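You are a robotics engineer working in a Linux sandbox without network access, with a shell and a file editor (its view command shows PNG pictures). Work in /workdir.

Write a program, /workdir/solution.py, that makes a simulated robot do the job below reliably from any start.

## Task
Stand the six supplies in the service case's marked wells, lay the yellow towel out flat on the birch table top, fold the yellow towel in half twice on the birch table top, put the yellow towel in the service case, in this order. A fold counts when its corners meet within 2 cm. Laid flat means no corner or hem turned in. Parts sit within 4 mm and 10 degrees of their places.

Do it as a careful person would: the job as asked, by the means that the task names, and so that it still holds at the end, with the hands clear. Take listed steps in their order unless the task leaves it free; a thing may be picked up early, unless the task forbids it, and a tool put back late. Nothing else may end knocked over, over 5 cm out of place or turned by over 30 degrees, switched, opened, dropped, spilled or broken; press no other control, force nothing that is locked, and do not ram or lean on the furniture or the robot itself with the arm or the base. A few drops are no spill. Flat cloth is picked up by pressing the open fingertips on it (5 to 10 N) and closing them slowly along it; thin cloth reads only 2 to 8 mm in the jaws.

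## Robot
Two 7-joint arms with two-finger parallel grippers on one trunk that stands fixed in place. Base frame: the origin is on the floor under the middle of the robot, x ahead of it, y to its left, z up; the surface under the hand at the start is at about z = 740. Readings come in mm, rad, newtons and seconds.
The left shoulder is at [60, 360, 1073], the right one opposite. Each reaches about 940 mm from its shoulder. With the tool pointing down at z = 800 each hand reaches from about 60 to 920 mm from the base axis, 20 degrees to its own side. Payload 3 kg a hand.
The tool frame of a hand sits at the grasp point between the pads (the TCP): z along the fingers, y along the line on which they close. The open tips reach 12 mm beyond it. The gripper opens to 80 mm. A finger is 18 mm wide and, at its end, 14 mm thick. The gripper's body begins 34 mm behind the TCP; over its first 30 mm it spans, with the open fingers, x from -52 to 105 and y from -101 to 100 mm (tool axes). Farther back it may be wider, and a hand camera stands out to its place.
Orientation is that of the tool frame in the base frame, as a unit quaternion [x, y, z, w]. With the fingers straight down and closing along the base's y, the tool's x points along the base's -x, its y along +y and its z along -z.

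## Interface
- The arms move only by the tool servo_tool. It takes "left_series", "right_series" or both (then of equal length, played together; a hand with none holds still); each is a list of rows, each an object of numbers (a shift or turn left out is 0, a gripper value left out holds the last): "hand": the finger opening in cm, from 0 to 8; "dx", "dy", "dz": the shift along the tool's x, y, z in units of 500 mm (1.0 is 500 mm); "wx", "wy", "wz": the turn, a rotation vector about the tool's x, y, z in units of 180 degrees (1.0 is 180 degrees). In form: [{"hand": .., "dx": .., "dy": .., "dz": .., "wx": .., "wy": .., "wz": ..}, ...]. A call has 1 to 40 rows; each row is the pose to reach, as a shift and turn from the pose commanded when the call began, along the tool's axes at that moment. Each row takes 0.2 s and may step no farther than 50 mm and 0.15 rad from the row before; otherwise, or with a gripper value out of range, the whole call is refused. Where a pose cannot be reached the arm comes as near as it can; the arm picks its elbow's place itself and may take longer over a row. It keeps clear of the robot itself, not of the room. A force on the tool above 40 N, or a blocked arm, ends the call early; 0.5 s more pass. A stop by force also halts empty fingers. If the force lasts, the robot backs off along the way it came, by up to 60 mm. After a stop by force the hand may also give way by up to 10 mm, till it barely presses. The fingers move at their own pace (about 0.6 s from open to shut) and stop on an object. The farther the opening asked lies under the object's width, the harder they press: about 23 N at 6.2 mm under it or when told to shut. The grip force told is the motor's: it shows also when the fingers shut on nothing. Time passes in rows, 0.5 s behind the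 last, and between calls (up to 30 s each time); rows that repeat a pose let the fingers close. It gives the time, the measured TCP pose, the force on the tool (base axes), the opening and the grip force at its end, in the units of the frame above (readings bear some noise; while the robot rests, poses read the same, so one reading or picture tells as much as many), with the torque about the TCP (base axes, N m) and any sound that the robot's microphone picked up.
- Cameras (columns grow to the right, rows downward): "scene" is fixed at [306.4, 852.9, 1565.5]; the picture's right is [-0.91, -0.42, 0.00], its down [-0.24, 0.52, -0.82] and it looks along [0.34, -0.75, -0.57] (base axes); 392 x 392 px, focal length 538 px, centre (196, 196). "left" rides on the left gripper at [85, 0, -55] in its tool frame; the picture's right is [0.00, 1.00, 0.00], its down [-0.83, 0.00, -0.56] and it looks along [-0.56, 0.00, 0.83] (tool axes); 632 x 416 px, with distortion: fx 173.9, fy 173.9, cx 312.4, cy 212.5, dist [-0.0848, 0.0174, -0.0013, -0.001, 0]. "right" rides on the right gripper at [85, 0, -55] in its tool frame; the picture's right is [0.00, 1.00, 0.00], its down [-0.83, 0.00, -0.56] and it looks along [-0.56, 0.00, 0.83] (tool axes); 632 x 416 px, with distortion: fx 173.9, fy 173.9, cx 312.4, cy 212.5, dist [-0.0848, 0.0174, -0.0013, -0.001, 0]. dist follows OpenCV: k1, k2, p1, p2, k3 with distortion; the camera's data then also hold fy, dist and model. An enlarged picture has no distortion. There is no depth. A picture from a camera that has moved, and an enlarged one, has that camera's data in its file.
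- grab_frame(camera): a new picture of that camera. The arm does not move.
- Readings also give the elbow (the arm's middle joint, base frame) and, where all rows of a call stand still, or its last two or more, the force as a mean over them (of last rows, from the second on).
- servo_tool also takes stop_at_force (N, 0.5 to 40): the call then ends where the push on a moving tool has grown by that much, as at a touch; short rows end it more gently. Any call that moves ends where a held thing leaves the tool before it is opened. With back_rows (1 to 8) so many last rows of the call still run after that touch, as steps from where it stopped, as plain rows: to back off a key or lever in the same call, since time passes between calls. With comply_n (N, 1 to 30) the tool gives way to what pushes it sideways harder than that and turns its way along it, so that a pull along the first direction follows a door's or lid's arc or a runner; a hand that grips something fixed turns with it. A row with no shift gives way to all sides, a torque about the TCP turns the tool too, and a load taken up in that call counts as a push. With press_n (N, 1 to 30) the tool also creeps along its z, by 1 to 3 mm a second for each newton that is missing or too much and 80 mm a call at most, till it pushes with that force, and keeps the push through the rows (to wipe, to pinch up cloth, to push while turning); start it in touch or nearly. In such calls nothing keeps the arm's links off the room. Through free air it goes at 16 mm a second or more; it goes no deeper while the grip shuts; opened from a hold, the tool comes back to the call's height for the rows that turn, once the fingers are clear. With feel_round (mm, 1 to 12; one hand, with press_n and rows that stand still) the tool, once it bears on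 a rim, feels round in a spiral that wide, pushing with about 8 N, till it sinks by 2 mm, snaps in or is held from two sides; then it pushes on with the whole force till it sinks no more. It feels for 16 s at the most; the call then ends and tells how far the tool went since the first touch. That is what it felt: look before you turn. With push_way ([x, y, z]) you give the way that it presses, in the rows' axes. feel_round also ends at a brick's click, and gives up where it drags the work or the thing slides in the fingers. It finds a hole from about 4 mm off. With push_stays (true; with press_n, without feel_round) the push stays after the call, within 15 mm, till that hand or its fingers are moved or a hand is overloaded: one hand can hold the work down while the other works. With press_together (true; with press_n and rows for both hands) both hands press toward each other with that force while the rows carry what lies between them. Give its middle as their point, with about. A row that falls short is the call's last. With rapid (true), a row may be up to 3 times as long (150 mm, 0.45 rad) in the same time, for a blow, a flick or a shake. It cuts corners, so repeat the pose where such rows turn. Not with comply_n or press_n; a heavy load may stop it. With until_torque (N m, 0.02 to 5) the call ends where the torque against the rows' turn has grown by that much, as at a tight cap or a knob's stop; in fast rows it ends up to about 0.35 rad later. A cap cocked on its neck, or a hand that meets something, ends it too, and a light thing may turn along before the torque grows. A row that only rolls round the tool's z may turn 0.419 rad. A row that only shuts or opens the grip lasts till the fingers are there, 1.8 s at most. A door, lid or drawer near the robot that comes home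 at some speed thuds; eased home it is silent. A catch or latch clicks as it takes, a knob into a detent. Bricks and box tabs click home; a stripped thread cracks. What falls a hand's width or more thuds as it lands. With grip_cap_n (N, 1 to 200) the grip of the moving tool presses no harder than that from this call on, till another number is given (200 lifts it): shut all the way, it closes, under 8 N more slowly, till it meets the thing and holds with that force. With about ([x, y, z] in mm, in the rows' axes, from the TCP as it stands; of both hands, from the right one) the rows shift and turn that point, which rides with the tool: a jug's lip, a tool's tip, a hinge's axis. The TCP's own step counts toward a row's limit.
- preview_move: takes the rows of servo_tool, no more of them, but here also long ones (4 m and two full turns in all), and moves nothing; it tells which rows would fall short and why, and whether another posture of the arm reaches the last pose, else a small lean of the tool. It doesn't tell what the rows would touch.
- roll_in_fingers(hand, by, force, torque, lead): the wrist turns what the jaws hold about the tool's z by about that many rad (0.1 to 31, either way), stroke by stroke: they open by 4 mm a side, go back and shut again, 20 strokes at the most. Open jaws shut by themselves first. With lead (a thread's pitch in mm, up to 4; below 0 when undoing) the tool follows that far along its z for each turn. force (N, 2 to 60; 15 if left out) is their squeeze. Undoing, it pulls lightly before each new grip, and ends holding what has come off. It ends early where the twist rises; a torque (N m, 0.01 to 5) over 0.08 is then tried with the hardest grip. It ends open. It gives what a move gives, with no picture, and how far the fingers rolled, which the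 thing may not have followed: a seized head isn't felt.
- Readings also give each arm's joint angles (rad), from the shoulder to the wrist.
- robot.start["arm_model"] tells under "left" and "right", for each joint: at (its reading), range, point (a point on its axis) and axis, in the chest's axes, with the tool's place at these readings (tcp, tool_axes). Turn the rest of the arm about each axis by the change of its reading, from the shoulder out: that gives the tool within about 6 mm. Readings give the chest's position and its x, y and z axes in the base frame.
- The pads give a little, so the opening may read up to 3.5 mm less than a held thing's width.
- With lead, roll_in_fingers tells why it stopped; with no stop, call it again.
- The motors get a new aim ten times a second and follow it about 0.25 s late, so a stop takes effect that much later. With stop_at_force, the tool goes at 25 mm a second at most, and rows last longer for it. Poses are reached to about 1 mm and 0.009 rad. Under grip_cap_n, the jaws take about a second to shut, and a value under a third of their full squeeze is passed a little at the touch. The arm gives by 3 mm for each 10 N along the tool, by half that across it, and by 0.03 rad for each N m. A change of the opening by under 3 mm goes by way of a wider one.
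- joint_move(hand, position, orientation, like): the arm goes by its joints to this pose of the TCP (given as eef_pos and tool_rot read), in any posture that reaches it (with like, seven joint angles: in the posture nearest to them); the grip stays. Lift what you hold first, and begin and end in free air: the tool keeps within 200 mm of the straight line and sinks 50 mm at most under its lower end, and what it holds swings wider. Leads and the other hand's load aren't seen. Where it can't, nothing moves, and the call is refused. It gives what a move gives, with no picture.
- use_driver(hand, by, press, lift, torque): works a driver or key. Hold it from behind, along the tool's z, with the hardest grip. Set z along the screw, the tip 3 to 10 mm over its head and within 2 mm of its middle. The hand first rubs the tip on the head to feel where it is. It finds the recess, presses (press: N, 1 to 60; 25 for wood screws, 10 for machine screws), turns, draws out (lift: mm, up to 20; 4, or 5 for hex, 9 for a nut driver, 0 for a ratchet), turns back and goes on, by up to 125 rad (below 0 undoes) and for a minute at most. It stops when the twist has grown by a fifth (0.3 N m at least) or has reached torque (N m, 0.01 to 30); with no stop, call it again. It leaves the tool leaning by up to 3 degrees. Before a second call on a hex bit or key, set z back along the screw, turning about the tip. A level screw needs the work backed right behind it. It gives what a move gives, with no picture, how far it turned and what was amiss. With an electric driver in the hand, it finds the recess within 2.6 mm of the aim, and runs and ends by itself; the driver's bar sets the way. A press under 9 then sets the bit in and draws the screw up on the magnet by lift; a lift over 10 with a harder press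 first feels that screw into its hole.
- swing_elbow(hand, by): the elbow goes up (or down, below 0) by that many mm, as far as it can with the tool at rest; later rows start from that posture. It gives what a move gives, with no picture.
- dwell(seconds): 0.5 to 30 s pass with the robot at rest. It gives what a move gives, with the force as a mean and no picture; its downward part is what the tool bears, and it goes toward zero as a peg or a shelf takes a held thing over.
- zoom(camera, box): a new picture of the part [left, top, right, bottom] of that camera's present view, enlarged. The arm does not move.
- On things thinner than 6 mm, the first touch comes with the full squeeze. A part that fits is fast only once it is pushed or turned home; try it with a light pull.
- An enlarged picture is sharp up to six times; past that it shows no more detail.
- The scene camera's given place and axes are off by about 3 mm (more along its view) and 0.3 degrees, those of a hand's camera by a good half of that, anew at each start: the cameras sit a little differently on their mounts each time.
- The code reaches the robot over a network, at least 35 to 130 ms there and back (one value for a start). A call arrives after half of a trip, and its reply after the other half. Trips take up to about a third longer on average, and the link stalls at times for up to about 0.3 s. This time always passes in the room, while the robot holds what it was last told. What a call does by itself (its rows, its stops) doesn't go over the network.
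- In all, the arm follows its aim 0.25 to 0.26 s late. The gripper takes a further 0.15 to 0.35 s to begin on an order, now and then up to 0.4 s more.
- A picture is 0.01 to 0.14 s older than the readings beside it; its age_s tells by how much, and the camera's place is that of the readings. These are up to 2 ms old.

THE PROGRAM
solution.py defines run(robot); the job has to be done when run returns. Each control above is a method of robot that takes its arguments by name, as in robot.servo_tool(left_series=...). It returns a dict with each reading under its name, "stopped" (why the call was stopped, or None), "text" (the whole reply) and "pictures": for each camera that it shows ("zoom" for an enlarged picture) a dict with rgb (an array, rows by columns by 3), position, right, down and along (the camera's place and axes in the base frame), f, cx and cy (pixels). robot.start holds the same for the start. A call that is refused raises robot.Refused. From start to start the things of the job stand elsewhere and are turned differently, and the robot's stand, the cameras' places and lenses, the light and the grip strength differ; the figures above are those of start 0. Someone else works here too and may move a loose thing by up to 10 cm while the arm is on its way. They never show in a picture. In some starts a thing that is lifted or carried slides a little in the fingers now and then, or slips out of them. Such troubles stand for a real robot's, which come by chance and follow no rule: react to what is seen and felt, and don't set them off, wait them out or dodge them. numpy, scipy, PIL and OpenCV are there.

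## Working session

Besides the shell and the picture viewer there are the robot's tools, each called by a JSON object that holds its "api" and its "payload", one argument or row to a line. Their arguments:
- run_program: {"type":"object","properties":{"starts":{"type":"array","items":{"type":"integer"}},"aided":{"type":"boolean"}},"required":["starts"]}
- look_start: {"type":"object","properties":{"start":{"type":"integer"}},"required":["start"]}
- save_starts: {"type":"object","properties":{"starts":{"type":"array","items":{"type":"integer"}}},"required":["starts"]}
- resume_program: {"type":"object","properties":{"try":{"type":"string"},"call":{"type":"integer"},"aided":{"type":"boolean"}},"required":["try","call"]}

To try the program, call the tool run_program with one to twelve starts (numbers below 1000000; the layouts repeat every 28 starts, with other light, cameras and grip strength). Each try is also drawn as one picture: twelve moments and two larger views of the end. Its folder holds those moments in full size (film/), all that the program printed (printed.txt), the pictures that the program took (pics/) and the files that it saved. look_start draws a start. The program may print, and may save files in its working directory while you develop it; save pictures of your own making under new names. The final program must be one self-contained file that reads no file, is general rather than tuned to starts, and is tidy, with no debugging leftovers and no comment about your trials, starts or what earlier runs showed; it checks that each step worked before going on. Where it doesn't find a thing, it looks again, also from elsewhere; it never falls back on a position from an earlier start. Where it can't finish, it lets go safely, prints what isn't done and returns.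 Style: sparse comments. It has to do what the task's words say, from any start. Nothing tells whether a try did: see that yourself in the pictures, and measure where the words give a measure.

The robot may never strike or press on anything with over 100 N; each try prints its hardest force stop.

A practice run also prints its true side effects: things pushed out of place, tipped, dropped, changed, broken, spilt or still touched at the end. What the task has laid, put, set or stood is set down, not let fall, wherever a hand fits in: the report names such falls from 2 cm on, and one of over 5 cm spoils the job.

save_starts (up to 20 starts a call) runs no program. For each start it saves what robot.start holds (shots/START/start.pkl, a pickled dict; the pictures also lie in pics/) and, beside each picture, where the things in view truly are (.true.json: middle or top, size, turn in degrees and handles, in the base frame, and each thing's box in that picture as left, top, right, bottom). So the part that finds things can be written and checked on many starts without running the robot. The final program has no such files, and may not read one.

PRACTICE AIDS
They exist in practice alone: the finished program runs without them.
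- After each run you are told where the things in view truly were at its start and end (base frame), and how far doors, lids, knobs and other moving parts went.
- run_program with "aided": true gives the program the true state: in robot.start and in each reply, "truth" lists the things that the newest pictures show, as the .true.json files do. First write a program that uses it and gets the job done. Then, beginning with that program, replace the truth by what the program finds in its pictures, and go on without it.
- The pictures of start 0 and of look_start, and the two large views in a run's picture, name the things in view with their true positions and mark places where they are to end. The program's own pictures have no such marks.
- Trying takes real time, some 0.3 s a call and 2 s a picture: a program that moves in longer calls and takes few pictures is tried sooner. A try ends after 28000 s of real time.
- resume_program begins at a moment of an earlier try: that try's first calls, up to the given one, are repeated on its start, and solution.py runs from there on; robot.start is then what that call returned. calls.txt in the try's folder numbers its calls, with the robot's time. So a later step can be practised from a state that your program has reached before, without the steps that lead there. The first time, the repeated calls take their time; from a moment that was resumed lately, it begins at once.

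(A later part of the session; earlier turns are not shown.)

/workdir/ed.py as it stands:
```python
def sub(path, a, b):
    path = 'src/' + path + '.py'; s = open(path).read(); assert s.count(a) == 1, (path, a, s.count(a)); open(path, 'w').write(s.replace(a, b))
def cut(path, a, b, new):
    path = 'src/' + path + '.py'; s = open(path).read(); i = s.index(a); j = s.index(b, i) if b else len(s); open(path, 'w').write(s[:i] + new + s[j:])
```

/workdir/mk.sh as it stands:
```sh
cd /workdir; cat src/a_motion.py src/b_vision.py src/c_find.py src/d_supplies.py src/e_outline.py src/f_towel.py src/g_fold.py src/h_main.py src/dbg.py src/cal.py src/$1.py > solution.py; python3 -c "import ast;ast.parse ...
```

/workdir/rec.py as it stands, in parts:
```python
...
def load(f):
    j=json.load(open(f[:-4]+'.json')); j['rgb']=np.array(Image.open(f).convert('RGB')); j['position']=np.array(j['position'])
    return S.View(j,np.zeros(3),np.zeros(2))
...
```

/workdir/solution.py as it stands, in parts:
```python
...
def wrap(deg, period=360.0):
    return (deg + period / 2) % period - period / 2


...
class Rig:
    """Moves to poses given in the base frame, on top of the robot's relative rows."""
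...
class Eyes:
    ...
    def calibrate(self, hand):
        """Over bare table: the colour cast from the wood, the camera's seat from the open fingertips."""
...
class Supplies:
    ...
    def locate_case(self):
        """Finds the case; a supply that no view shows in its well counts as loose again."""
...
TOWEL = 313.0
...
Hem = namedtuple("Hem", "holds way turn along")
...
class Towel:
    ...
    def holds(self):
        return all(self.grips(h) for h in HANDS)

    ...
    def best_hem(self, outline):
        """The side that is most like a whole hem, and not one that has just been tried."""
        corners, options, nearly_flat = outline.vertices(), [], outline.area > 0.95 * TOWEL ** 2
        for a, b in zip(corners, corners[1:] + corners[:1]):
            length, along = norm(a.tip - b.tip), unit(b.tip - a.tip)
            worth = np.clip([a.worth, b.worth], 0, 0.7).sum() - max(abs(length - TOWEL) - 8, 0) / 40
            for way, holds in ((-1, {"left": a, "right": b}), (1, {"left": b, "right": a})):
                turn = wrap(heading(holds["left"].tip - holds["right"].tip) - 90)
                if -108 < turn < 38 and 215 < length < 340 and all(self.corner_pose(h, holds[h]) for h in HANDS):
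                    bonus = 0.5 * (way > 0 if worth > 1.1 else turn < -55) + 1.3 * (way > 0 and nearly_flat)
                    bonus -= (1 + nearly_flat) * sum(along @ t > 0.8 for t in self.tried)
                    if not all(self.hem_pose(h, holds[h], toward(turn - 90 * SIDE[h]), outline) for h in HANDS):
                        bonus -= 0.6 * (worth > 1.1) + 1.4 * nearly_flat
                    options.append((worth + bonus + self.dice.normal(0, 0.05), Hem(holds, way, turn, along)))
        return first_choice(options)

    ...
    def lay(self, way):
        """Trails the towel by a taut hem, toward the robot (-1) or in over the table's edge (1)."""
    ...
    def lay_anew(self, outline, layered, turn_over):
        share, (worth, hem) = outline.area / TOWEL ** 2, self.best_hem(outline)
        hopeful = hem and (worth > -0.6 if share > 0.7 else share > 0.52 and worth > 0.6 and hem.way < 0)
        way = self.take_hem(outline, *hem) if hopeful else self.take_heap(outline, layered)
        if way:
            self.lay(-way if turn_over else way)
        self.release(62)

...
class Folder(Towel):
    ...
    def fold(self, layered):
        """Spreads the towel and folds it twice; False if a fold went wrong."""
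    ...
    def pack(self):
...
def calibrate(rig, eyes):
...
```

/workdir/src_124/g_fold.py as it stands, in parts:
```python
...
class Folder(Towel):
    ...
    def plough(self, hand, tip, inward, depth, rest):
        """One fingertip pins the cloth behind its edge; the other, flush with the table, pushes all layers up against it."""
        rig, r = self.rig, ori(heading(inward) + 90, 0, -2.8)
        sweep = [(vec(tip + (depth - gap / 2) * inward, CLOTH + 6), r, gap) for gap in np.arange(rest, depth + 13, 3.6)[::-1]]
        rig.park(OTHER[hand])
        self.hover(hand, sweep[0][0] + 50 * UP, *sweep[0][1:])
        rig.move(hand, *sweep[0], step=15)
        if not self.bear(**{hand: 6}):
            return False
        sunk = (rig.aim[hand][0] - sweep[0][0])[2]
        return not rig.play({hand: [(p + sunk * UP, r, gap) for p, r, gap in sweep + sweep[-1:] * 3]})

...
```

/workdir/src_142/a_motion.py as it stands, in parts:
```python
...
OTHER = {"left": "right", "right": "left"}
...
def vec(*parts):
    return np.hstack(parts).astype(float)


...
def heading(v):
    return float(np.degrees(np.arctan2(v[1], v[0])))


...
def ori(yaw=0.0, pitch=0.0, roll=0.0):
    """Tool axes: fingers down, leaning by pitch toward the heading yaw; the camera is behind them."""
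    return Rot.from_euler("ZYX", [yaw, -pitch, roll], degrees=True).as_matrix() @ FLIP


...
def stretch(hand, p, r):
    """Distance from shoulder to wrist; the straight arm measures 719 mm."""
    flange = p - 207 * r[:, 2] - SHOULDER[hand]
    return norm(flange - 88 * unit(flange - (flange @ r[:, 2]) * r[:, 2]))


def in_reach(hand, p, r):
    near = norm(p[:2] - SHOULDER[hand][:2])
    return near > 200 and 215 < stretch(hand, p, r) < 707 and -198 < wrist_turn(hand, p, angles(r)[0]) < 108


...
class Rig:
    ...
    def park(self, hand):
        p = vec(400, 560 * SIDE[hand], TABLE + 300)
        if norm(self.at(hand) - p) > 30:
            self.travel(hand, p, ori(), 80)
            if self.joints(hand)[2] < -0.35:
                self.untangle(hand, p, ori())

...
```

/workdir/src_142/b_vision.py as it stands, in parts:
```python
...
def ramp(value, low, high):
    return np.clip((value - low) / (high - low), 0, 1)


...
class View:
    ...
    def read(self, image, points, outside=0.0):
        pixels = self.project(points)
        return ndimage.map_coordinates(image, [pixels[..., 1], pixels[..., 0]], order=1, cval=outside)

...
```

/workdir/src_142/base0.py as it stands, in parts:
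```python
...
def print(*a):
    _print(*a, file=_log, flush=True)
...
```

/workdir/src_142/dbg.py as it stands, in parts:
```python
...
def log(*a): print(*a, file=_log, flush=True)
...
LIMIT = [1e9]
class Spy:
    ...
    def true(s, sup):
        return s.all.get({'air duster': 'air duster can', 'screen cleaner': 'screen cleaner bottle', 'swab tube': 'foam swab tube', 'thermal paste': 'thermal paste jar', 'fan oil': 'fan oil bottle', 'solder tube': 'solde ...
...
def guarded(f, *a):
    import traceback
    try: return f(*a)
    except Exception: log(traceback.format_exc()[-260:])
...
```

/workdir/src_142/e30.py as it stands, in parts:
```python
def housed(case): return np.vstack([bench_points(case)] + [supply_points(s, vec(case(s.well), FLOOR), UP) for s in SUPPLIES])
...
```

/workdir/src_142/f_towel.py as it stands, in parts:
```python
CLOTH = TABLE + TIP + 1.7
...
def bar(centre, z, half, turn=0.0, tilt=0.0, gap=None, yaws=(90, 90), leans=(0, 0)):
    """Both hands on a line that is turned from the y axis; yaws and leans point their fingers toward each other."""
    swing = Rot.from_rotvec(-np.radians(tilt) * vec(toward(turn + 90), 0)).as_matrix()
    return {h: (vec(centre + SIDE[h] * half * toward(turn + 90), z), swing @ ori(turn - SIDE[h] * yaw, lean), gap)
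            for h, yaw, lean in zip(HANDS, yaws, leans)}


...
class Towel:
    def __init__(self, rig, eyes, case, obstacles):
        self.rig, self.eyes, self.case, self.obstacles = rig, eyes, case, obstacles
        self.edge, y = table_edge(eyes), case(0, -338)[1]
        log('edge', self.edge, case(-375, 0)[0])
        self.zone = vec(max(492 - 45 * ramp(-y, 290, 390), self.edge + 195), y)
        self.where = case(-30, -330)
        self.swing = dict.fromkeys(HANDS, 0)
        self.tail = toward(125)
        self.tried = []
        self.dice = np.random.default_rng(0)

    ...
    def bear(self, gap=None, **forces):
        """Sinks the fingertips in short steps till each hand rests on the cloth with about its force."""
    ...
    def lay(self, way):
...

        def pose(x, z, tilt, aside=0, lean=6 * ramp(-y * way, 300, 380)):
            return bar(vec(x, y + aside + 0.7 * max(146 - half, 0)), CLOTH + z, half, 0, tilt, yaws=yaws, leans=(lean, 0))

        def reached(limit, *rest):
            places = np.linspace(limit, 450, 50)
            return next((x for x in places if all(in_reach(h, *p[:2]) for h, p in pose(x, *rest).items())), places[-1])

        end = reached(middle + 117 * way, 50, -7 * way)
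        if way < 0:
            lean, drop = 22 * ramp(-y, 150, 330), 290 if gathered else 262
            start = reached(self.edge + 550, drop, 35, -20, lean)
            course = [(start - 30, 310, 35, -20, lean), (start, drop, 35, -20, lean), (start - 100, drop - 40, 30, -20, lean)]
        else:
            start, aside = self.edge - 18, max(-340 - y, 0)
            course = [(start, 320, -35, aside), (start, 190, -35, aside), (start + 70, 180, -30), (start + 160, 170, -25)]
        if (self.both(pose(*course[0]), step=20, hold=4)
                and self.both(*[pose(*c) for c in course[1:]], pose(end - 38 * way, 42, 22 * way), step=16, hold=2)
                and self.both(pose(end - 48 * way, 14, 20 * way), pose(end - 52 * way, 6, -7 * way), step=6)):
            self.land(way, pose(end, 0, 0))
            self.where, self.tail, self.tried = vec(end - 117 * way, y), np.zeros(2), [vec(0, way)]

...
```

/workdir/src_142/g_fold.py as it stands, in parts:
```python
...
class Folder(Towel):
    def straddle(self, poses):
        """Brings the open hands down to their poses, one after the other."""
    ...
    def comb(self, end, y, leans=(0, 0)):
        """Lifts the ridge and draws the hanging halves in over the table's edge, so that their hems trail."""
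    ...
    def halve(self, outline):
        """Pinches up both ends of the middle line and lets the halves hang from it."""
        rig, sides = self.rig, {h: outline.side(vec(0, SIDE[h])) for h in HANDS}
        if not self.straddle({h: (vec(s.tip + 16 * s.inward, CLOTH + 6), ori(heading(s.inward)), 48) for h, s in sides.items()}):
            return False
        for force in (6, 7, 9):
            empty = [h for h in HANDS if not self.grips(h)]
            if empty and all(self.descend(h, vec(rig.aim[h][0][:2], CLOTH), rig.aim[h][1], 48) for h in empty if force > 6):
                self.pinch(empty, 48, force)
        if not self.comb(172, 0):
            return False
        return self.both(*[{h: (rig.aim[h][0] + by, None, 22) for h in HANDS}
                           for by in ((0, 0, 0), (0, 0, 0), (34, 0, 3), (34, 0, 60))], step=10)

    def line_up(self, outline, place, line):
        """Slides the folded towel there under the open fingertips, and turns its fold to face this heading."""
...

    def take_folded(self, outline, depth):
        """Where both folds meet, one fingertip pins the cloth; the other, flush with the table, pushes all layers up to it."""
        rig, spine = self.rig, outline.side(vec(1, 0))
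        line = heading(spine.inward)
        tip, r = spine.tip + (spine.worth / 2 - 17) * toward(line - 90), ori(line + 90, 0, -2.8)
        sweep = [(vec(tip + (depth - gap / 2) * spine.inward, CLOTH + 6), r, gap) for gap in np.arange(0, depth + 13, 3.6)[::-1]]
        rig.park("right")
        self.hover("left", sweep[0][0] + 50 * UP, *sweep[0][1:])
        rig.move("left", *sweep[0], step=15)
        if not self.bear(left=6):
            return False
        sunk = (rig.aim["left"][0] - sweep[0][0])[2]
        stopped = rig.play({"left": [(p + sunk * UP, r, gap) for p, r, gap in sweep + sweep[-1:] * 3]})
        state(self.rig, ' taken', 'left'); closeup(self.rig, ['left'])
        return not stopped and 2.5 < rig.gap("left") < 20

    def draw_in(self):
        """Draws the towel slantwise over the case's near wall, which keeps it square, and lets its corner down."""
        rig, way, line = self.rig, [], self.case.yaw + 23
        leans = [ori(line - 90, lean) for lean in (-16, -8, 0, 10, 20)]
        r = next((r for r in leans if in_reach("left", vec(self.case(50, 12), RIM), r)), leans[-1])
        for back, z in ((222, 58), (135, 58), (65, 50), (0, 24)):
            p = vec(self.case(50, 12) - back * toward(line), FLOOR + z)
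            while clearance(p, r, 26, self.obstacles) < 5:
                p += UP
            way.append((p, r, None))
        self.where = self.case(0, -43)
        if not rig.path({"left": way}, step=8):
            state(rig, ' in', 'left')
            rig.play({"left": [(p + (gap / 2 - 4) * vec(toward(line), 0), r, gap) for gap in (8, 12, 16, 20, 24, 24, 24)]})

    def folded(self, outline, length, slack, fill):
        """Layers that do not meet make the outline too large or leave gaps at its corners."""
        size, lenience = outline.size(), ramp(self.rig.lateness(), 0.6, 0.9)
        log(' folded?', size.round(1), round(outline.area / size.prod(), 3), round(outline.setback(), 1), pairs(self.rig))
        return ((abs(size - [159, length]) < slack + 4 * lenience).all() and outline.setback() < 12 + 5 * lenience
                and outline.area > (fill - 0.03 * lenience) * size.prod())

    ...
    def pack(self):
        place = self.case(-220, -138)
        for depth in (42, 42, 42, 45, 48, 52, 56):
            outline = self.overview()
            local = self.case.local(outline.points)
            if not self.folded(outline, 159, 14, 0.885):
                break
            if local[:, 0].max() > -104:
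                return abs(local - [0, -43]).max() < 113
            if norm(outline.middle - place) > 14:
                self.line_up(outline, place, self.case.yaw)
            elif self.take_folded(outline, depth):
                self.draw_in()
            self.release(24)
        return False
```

View /workdir/v/a.png

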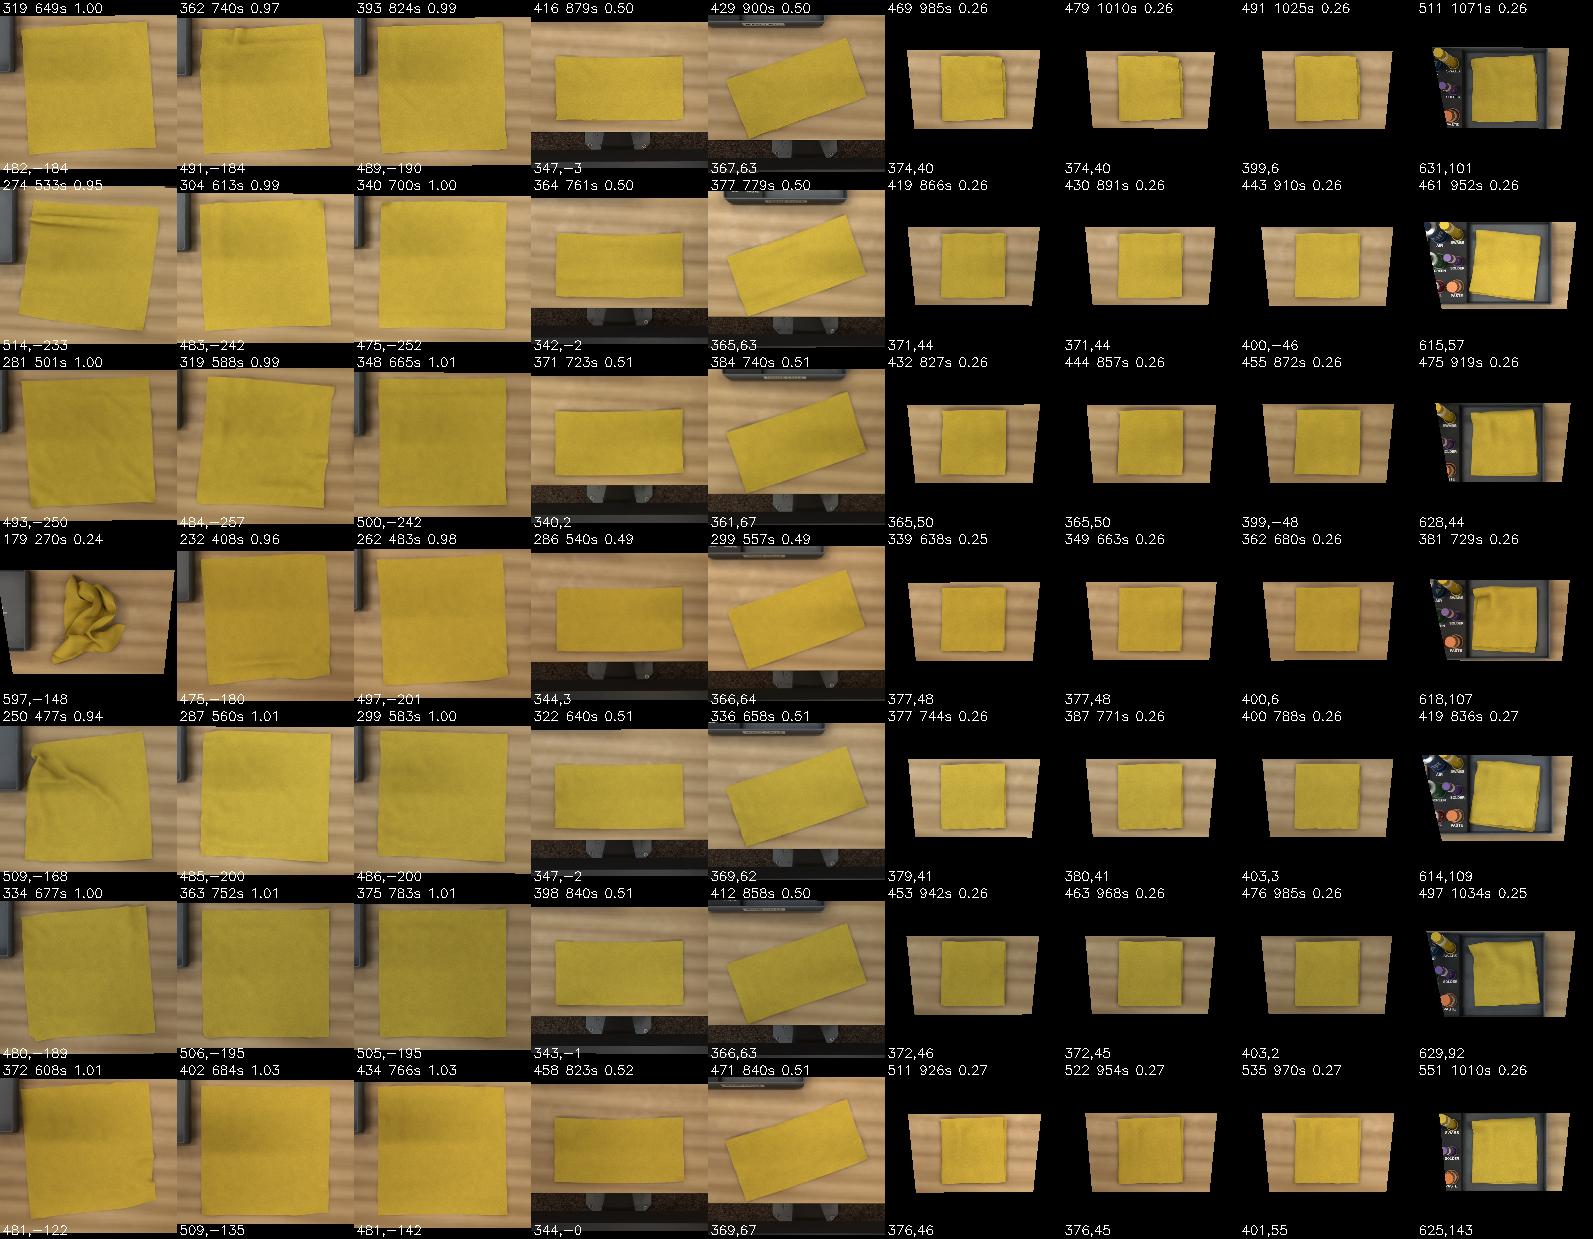

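```bash
cd /workdir && python3 - <<'E'
import re
def show(s,a,b):
    L=[l.split() for l in open(f'runs/142_start{s}/calls.txt') if re.match(r'\s*\d',l)]
    print(s,b,' '.join('Z' if 'zoom' in l else ('J' if 'joint_move' in l else '')+f'{float(l[1])-float(k[1]):.1f}' for k,l in zip(L,L[1:]) if a<=int(l[0])<=b))
for b in (214,280,532,597,623,675,723,1108,1163,1376,1432): show(21,b-22,b)
show(22,210,232);show(22,240,262)
E
python3 - <<'E'
import json,glob
for f in glob.glob('/workdir/shots/1/pics/*scene*.true.json'):
    j=json.load(open(f)); j=j if isinstance(j,list) else j.get('things',j)
    for t in j:
        if any(k in t['name'] for k in ('chassis','block','case','table')): print({k:v for k,v in t.items() if k!='box'})
E
sed -n 1,11p src/d_supplies.py; grep -n "RIM\b.*=\|FLOOR.*=" src/c_find.py
```

```text
21 214 2.2 J3.4 0.7 Z 2.2 1.6 5.6 1.7 3.8 2.2 3.8 5.3 1.9 1.8 1.2 1.6 6.0 J2.4 5.5 Z 3.6 Z Z
21 280 2.7 0.7 Z 2.4 1.6 2.6 1.8 5.8 1.9 3.8 5.6 2.1 1.7 1.2 1.4 6.0 4.7 J2.9 Z 4.0 1.6 Z Z
21 532 Z 2.1 0.9 Z 2.2 1.6 2.4 1.6 4.6 2.0 3.8 5.2 2.2 1.8 1.3 1.4 6.0 0.8 4.6 Z 3.9 Z Z
21 597 Z 2.0 J3.3 0.8 Z 2.4 1.6 5.6 1.6 4.6 4.6 3.8 5.5 1.8 2.0 1.2 7.0 4.8 0.8 Z 3.2 Z Z
21 623 1.5 5.6 7.2 0.9 Z 3.1 1.6 5.6 1.6 3.8 4.5 4.0 5.8 1.7 1.6 1.2 7.2 4.1 J3.6 Z 1.4 Z Z
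21 675 2.0 J2.7 0.8 Z 2.2 1.6 5.6 1.6 4.4 5.3 4.0 5.6 1.9 1.8 1.2 7.0 0.7 4.9 J3.4 Z 3.2 Z Z
21 723 3.0 Z 2.0 0.7 Z 2.2 1.6 5.6 1.6 4.6 5.1 4.0 6.0 1.7 2.0 1.3 7.1 0.8 4.6 Z 3.2 Z Z
21 1108 0.8 Z 2.2 1.6 5.6 1.7 4.4 3.7 3.8 5.4 1.9 1.8 1.2 7.0 5.4 Z 3.5 0.8 Z 1.4 0.8 Z Z
21 1163 3.0 Z 3.1 J3.0 0.8 Z 2.2 1.6 2.4 1.6 4.4 4.5 3.8 5.4 1.9 1.7 1.2 7.8 4.8 Z 3.2 Z Z
21 1376 J3.8 Z 2.0 0.8 Z 2.4 1.6 5.6 1.6 4.5 3.6 3.8 5.5 2.0 2.1 1.3 7.8 J3.3 4.8 Z 3.2 Z Z
21 1432 1.0 Z 2.3 1.5 2.2 1.8 4.0 4.8 4.0 5.8 1.2 1.8 1.1 7.8 1.5 5.8 Z 4.2 1.5 Z 1.4 Z Z
22 232 2.6 Z 2.1 1.7 2.7 1.6 5.4 3.0 4.8 7.4 2.4 1.6 2.2 2.6 1.4 1.6 2.0 5.8 1.8 5.2 3.2 Z Z
22 262 Z 2.2 1.6 5.6 1.6 3.4 3.7 3.6 8.0 2.4 1.6 2.6 2.4 1.4 1.6 2.0 1.0 1.2 5.0 0.8 4.4 Z Z
{'name': 'birch table top', 'top': [661.0, -135.0, 740.0], 'size': [2280.0, 830.0], 'yaw': 90.0}
{'name': 'service case', 'top': [621.0, -103.0, 747.0], 'size': [197.0, 194.0], 'yaw': 90.0}
{'name': 'service case', 'centre': [621.0, -60.0, 756.0], 'size': [290.0, 200.0, 33.0], 'yaw': -90.0, 'tilt': 0, 'foot_top_z': [740.0, 773.0]}
Job = namedtuple("Job", "supply hand offset width pick put goal")


def hand_boxes(gap):
    """The hand as boxes in tool axes, for the half with y above zero."""
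    g = gap / 2
    return np.array([[(-9.5, g, -6), (9.5, g + 14.5, TIP)], [(-10.5, g + 8, -15), (10.5, g + 21, -6)],
                     [(-11, g + 12, -34), (11, g + 26.5, -15)], [(-20, 0, -110), (20, 103, -34)],
                     [(-52, 0, -80), (-29, 17, -39)], [(20, 0, -80), (66, 8, -48)], [(66, 0, -80), (107, 16, -35)]])


11:FLOOR, DECK, RIM = TABLE + 7, TABLE + 28.5, TABLE + 33
```

```bash
cd /workdir && python3 - <<'E'
from ed import *
sub('f_towel', '''        self.zone = vec(max(492 - 45 * ramp(-y, 290, 390), self.edge + 195), y)
''', '''        # Beside a case that stands far to the right, the left arm works at full stretch.
        self.strain = ramp(-y, 410, 490)
        self.zone = vec(max(492 - 45 * ramp(-y, 290, 390) - 14 * self.strain, self.edge + 195), y + 12 * self.strain)
''')
sub('f_towel', '''lean=6 * ramp(-y * way, 300, 380)):''', '''lean=6 * ramp(-y * way, 300, 380) + 9 * self.strain):''')
sub('f_towel', '''            lean, drop = 22 * ramp(-y, 150, 330), 290 if gathered else 262
            start = reached(self.edge + 550, drop, 35, -20, lean)
            course = [(start - 30, 310, 35, -20, lean), (start, drop, 35, -20, lean), (start - 100, drop - 40, 30, -20, lean)]
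''', '''            drop, (tilt, *stance) = 290 if gathered else 262, vec(35, -20, 22 * ramp(-y, 150, 330)) + 12 * self.strain
            start = reached(self.edge + 550, drop, tilt, *stance)
            course = [(start - 30, 310, tilt, *stance), (start, drop, tilt, *stance), (start - 100, drop - 40, 30, *stance)]
''')
sub('g_fold', '''        if not self.straddle({h: (vec(s.tip + 16 * s.inward, CLOTH + 6), ori(heading(s.inward)), 48) for h, s in sides.items()}):
            return False
''', '''        for leans in ((0, 0), (7, 0), (14, 0)):
            poses = {h: (vec(s.tip + 16 * s.inward, CLOTH + 6), ori(heading(s.inward), lean), 48)
                     for (h, s), lean in zip(sides.items(), leans)}
            if stretch("left", *poses["left"][:2]) < 697:
                break
        if not self.straddle(poses):
            return False
''')
sub('g_fold', 'self.comb(172, 0)', 'self.comb(172, 0, leans)')
s=open('src/g_fold.py').read()
i,j=s.index('    def take_folded'),s.index('    def folded')
b=s[i:j].replace('(self, outline, depth)','(self, hand, outline, depth)').replace('draw_in(self)','draw_in(self, hand)').replace('rig.park("right")','rig.park(OTHER[hand])').replace('bear(left=6)','bear(**{hand: 6})').replace('"left"','hand').replace("'left'",'hand')
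open('src/g_fold.py','w').write(s[:i]+b+s[j:])
sub('g_fold', '''        place = self.case(-220, -138)
''', '''        place, (hand, slant) = self.case(-220, -138), ("right", 14) if self.strain > 0.3 else ("left", 0)
''')
sub('g_fold', 'self.line_up(outline, place, self.case.yaw)', 'self.line_up(outline, place, self.case.yaw + slant)')
sub('g_fold', '''self.take_folded(outline, depth):
                self.draw_in()''', '''self.take_folded(hand, outline, depth):
                self.draw_in(hand)''')
E
diff src_142/g_fold.py src/g_fold.py | grep '^>' | cut -c1-150; python3 build.py cand.py; python3 - <<'E'
from cand import *
y=-486
for half,yaw in ((148,90),(135,50),(120,70)):
    P=lambda x,z,tilt,aside=0,lean=9: bar(vec(x,y+aside+0.7*max(146-half,0)),CLOTH+z,half,0,tilt,yaws=(yaw,yaw),leans=(lean,0))
    st=next(x for x in np.linspace(788,450,50) if all(in_reach(h,*p[:2]) for h,p in P(x,262,47,-8,34).items()))
    end=433-117
    print(round(st),[(round(stretch('left',*P(*c)['left'][:2])),round(stretch('right',*P(*c)['right'][:2]))) for c in ((st-30,310,47,-8,34),(st,262,47,-8,34),(st-100,222,30,-8,34),(end+38,42,-22),(end+48,14,-20),(end+52,6,7),(end,0,0))])
print(-220+81*(np.cos(np.radians(14))+np.sin(np.radians(14))))
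E
```

```text
>         for leans in ((0, 0), (7, 0), (14, 0)):
>             poses = {h: (vec(s.tip + 16 * s.inward, CLOTH + 6), ori(heading(s.inward), lean), 48)
>                      for (h, s), lean in zip(sides.items(), leans)}
>             if stretch("left", *poses["left"][:2]) < 697:
>                 break
>         if not self.straddle(poses):
>         if not self.comb(172, 0, leans):
>     def take_folded(self, hand, outline, depth):
>         rig.park(OTHER[hand])
>         self.hover(hand, sweep[0][0] + 50 * UP, *sweep[0][1:])
>         rig.move(hand, *sweep[0], step=15)
>         if not self.bear(**{hand: 6}):
>         sunk = (rig.aim[hand][0] - sweep[0][0])[2]
>         stopped = rig.play({hand: [(p + sunk * UP, r, gap) for p, r, gap in sweep + sweep[-1:] * 3]})
>         state(self.rig, ' taken', hand); closeup(self.rig, [hand])
>         return not stopped and 2.5 < rig.gap(hand) < 20
>     def draw_in(self, hand):
>         r = next((r for r in leans if in_reach(hand, vec(self.case(50, 12), RIM), r)), leans[-1])
>         if not rig.path({hand: way}, step=8):
>             state(rig, ' in', hand)
>             rig.play({hand: [(p + (gap / 2 - 4) * vec(toward(line), 0), r, gap) for gap in (8, 12, 16, 20, 24, 24, 24)]})
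>         place, (hand, slant) = self.case(-220, -138), ("right", 14) if self.strain > 0.3 else ("left", 0)
>                 self.line_up(outline, place, self.case.yaw + slant)
>             elif self.take_folded(hand, outline, depth):
>                 self.draw_in(hand)
undefined {'trouble'}
unused defs []
1601 lines
657 [(687, 441), (705, 460), (656, 407), (679, 382), (684, 389), (649, 327), (639, 308)]
657 [(687, 430), (706, 450), (654, 395), (680, 371), (686, 378), (654, 314), (644, 294)]
650 [(686, 412), (705, 432), (654, 376), (684, 357), (689, 364), (657, 299), (646, 278)]
-121.8103726280712
```

```bash
cd /workdir && python3 - <<'E'
from ed import *
sub('f_towel', '''                turn = wrap(heading(holds["left"].tip - holds["right"].tip) - 90)
''', '''                turn = wrap(heading(holds["left"].tip - holds["right"].tip) - 90)
                if way > 0 and self.strain:
                    continue
''')
sub('f_towel', '''                    options.append((worth + bonus + self.dice.normal(0, 0.05), Hem(holds, way, turn, along)))
''', '''                    bonus += self.dice.normal(0.6 * self.strain, 0.05 + 0.7 * self.strain)
                    options.append((worth + bonus, Hem(holds, way, turn, along)))
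''')
sub('f_towel', 'self.lay(-way if turn_over else way)', 'self.lay(-way if turn_over and not self.strain else way)')
E
cat > src/e41.py <<'E'
def trial(robot):
    rig = Rig(robot); eyes = Eyes(rig); calibrate(rig, eyes)
    s = Supplies(rig, eyes); s.locate_case()
    T = Folder(rig, eyes, s.case, housed(s.case))
    class Enough(Exception): pass
    anew, spread = T.lay_anew, T.spread
    def lay_anew(o, *a):
        if rig.last['time_s'] > 270 and o.area > 0.96 * TOWEL ** 2: raise Enough(o)
        anew(o, *a)
    def forced(l):
        try: return spread(l)
        except Enough as e:
            print('forced on'); return e.args[0]
    T.lay_anew, T.spread = lay_anew, forced
    folded = T.folded
    T.folded = lambda o, l, s, f: folded(o, l, 30, 0.8)
    print(T.fold(False) and T.pack())
def run(robot):
    robot = Spy(robot); LIMIT[0] = 620; guarded(trial, robot); log('END', robot.n)
    raise SystemError('practice build')
E
sh mk.sh e41
```

```text
(no output)
```

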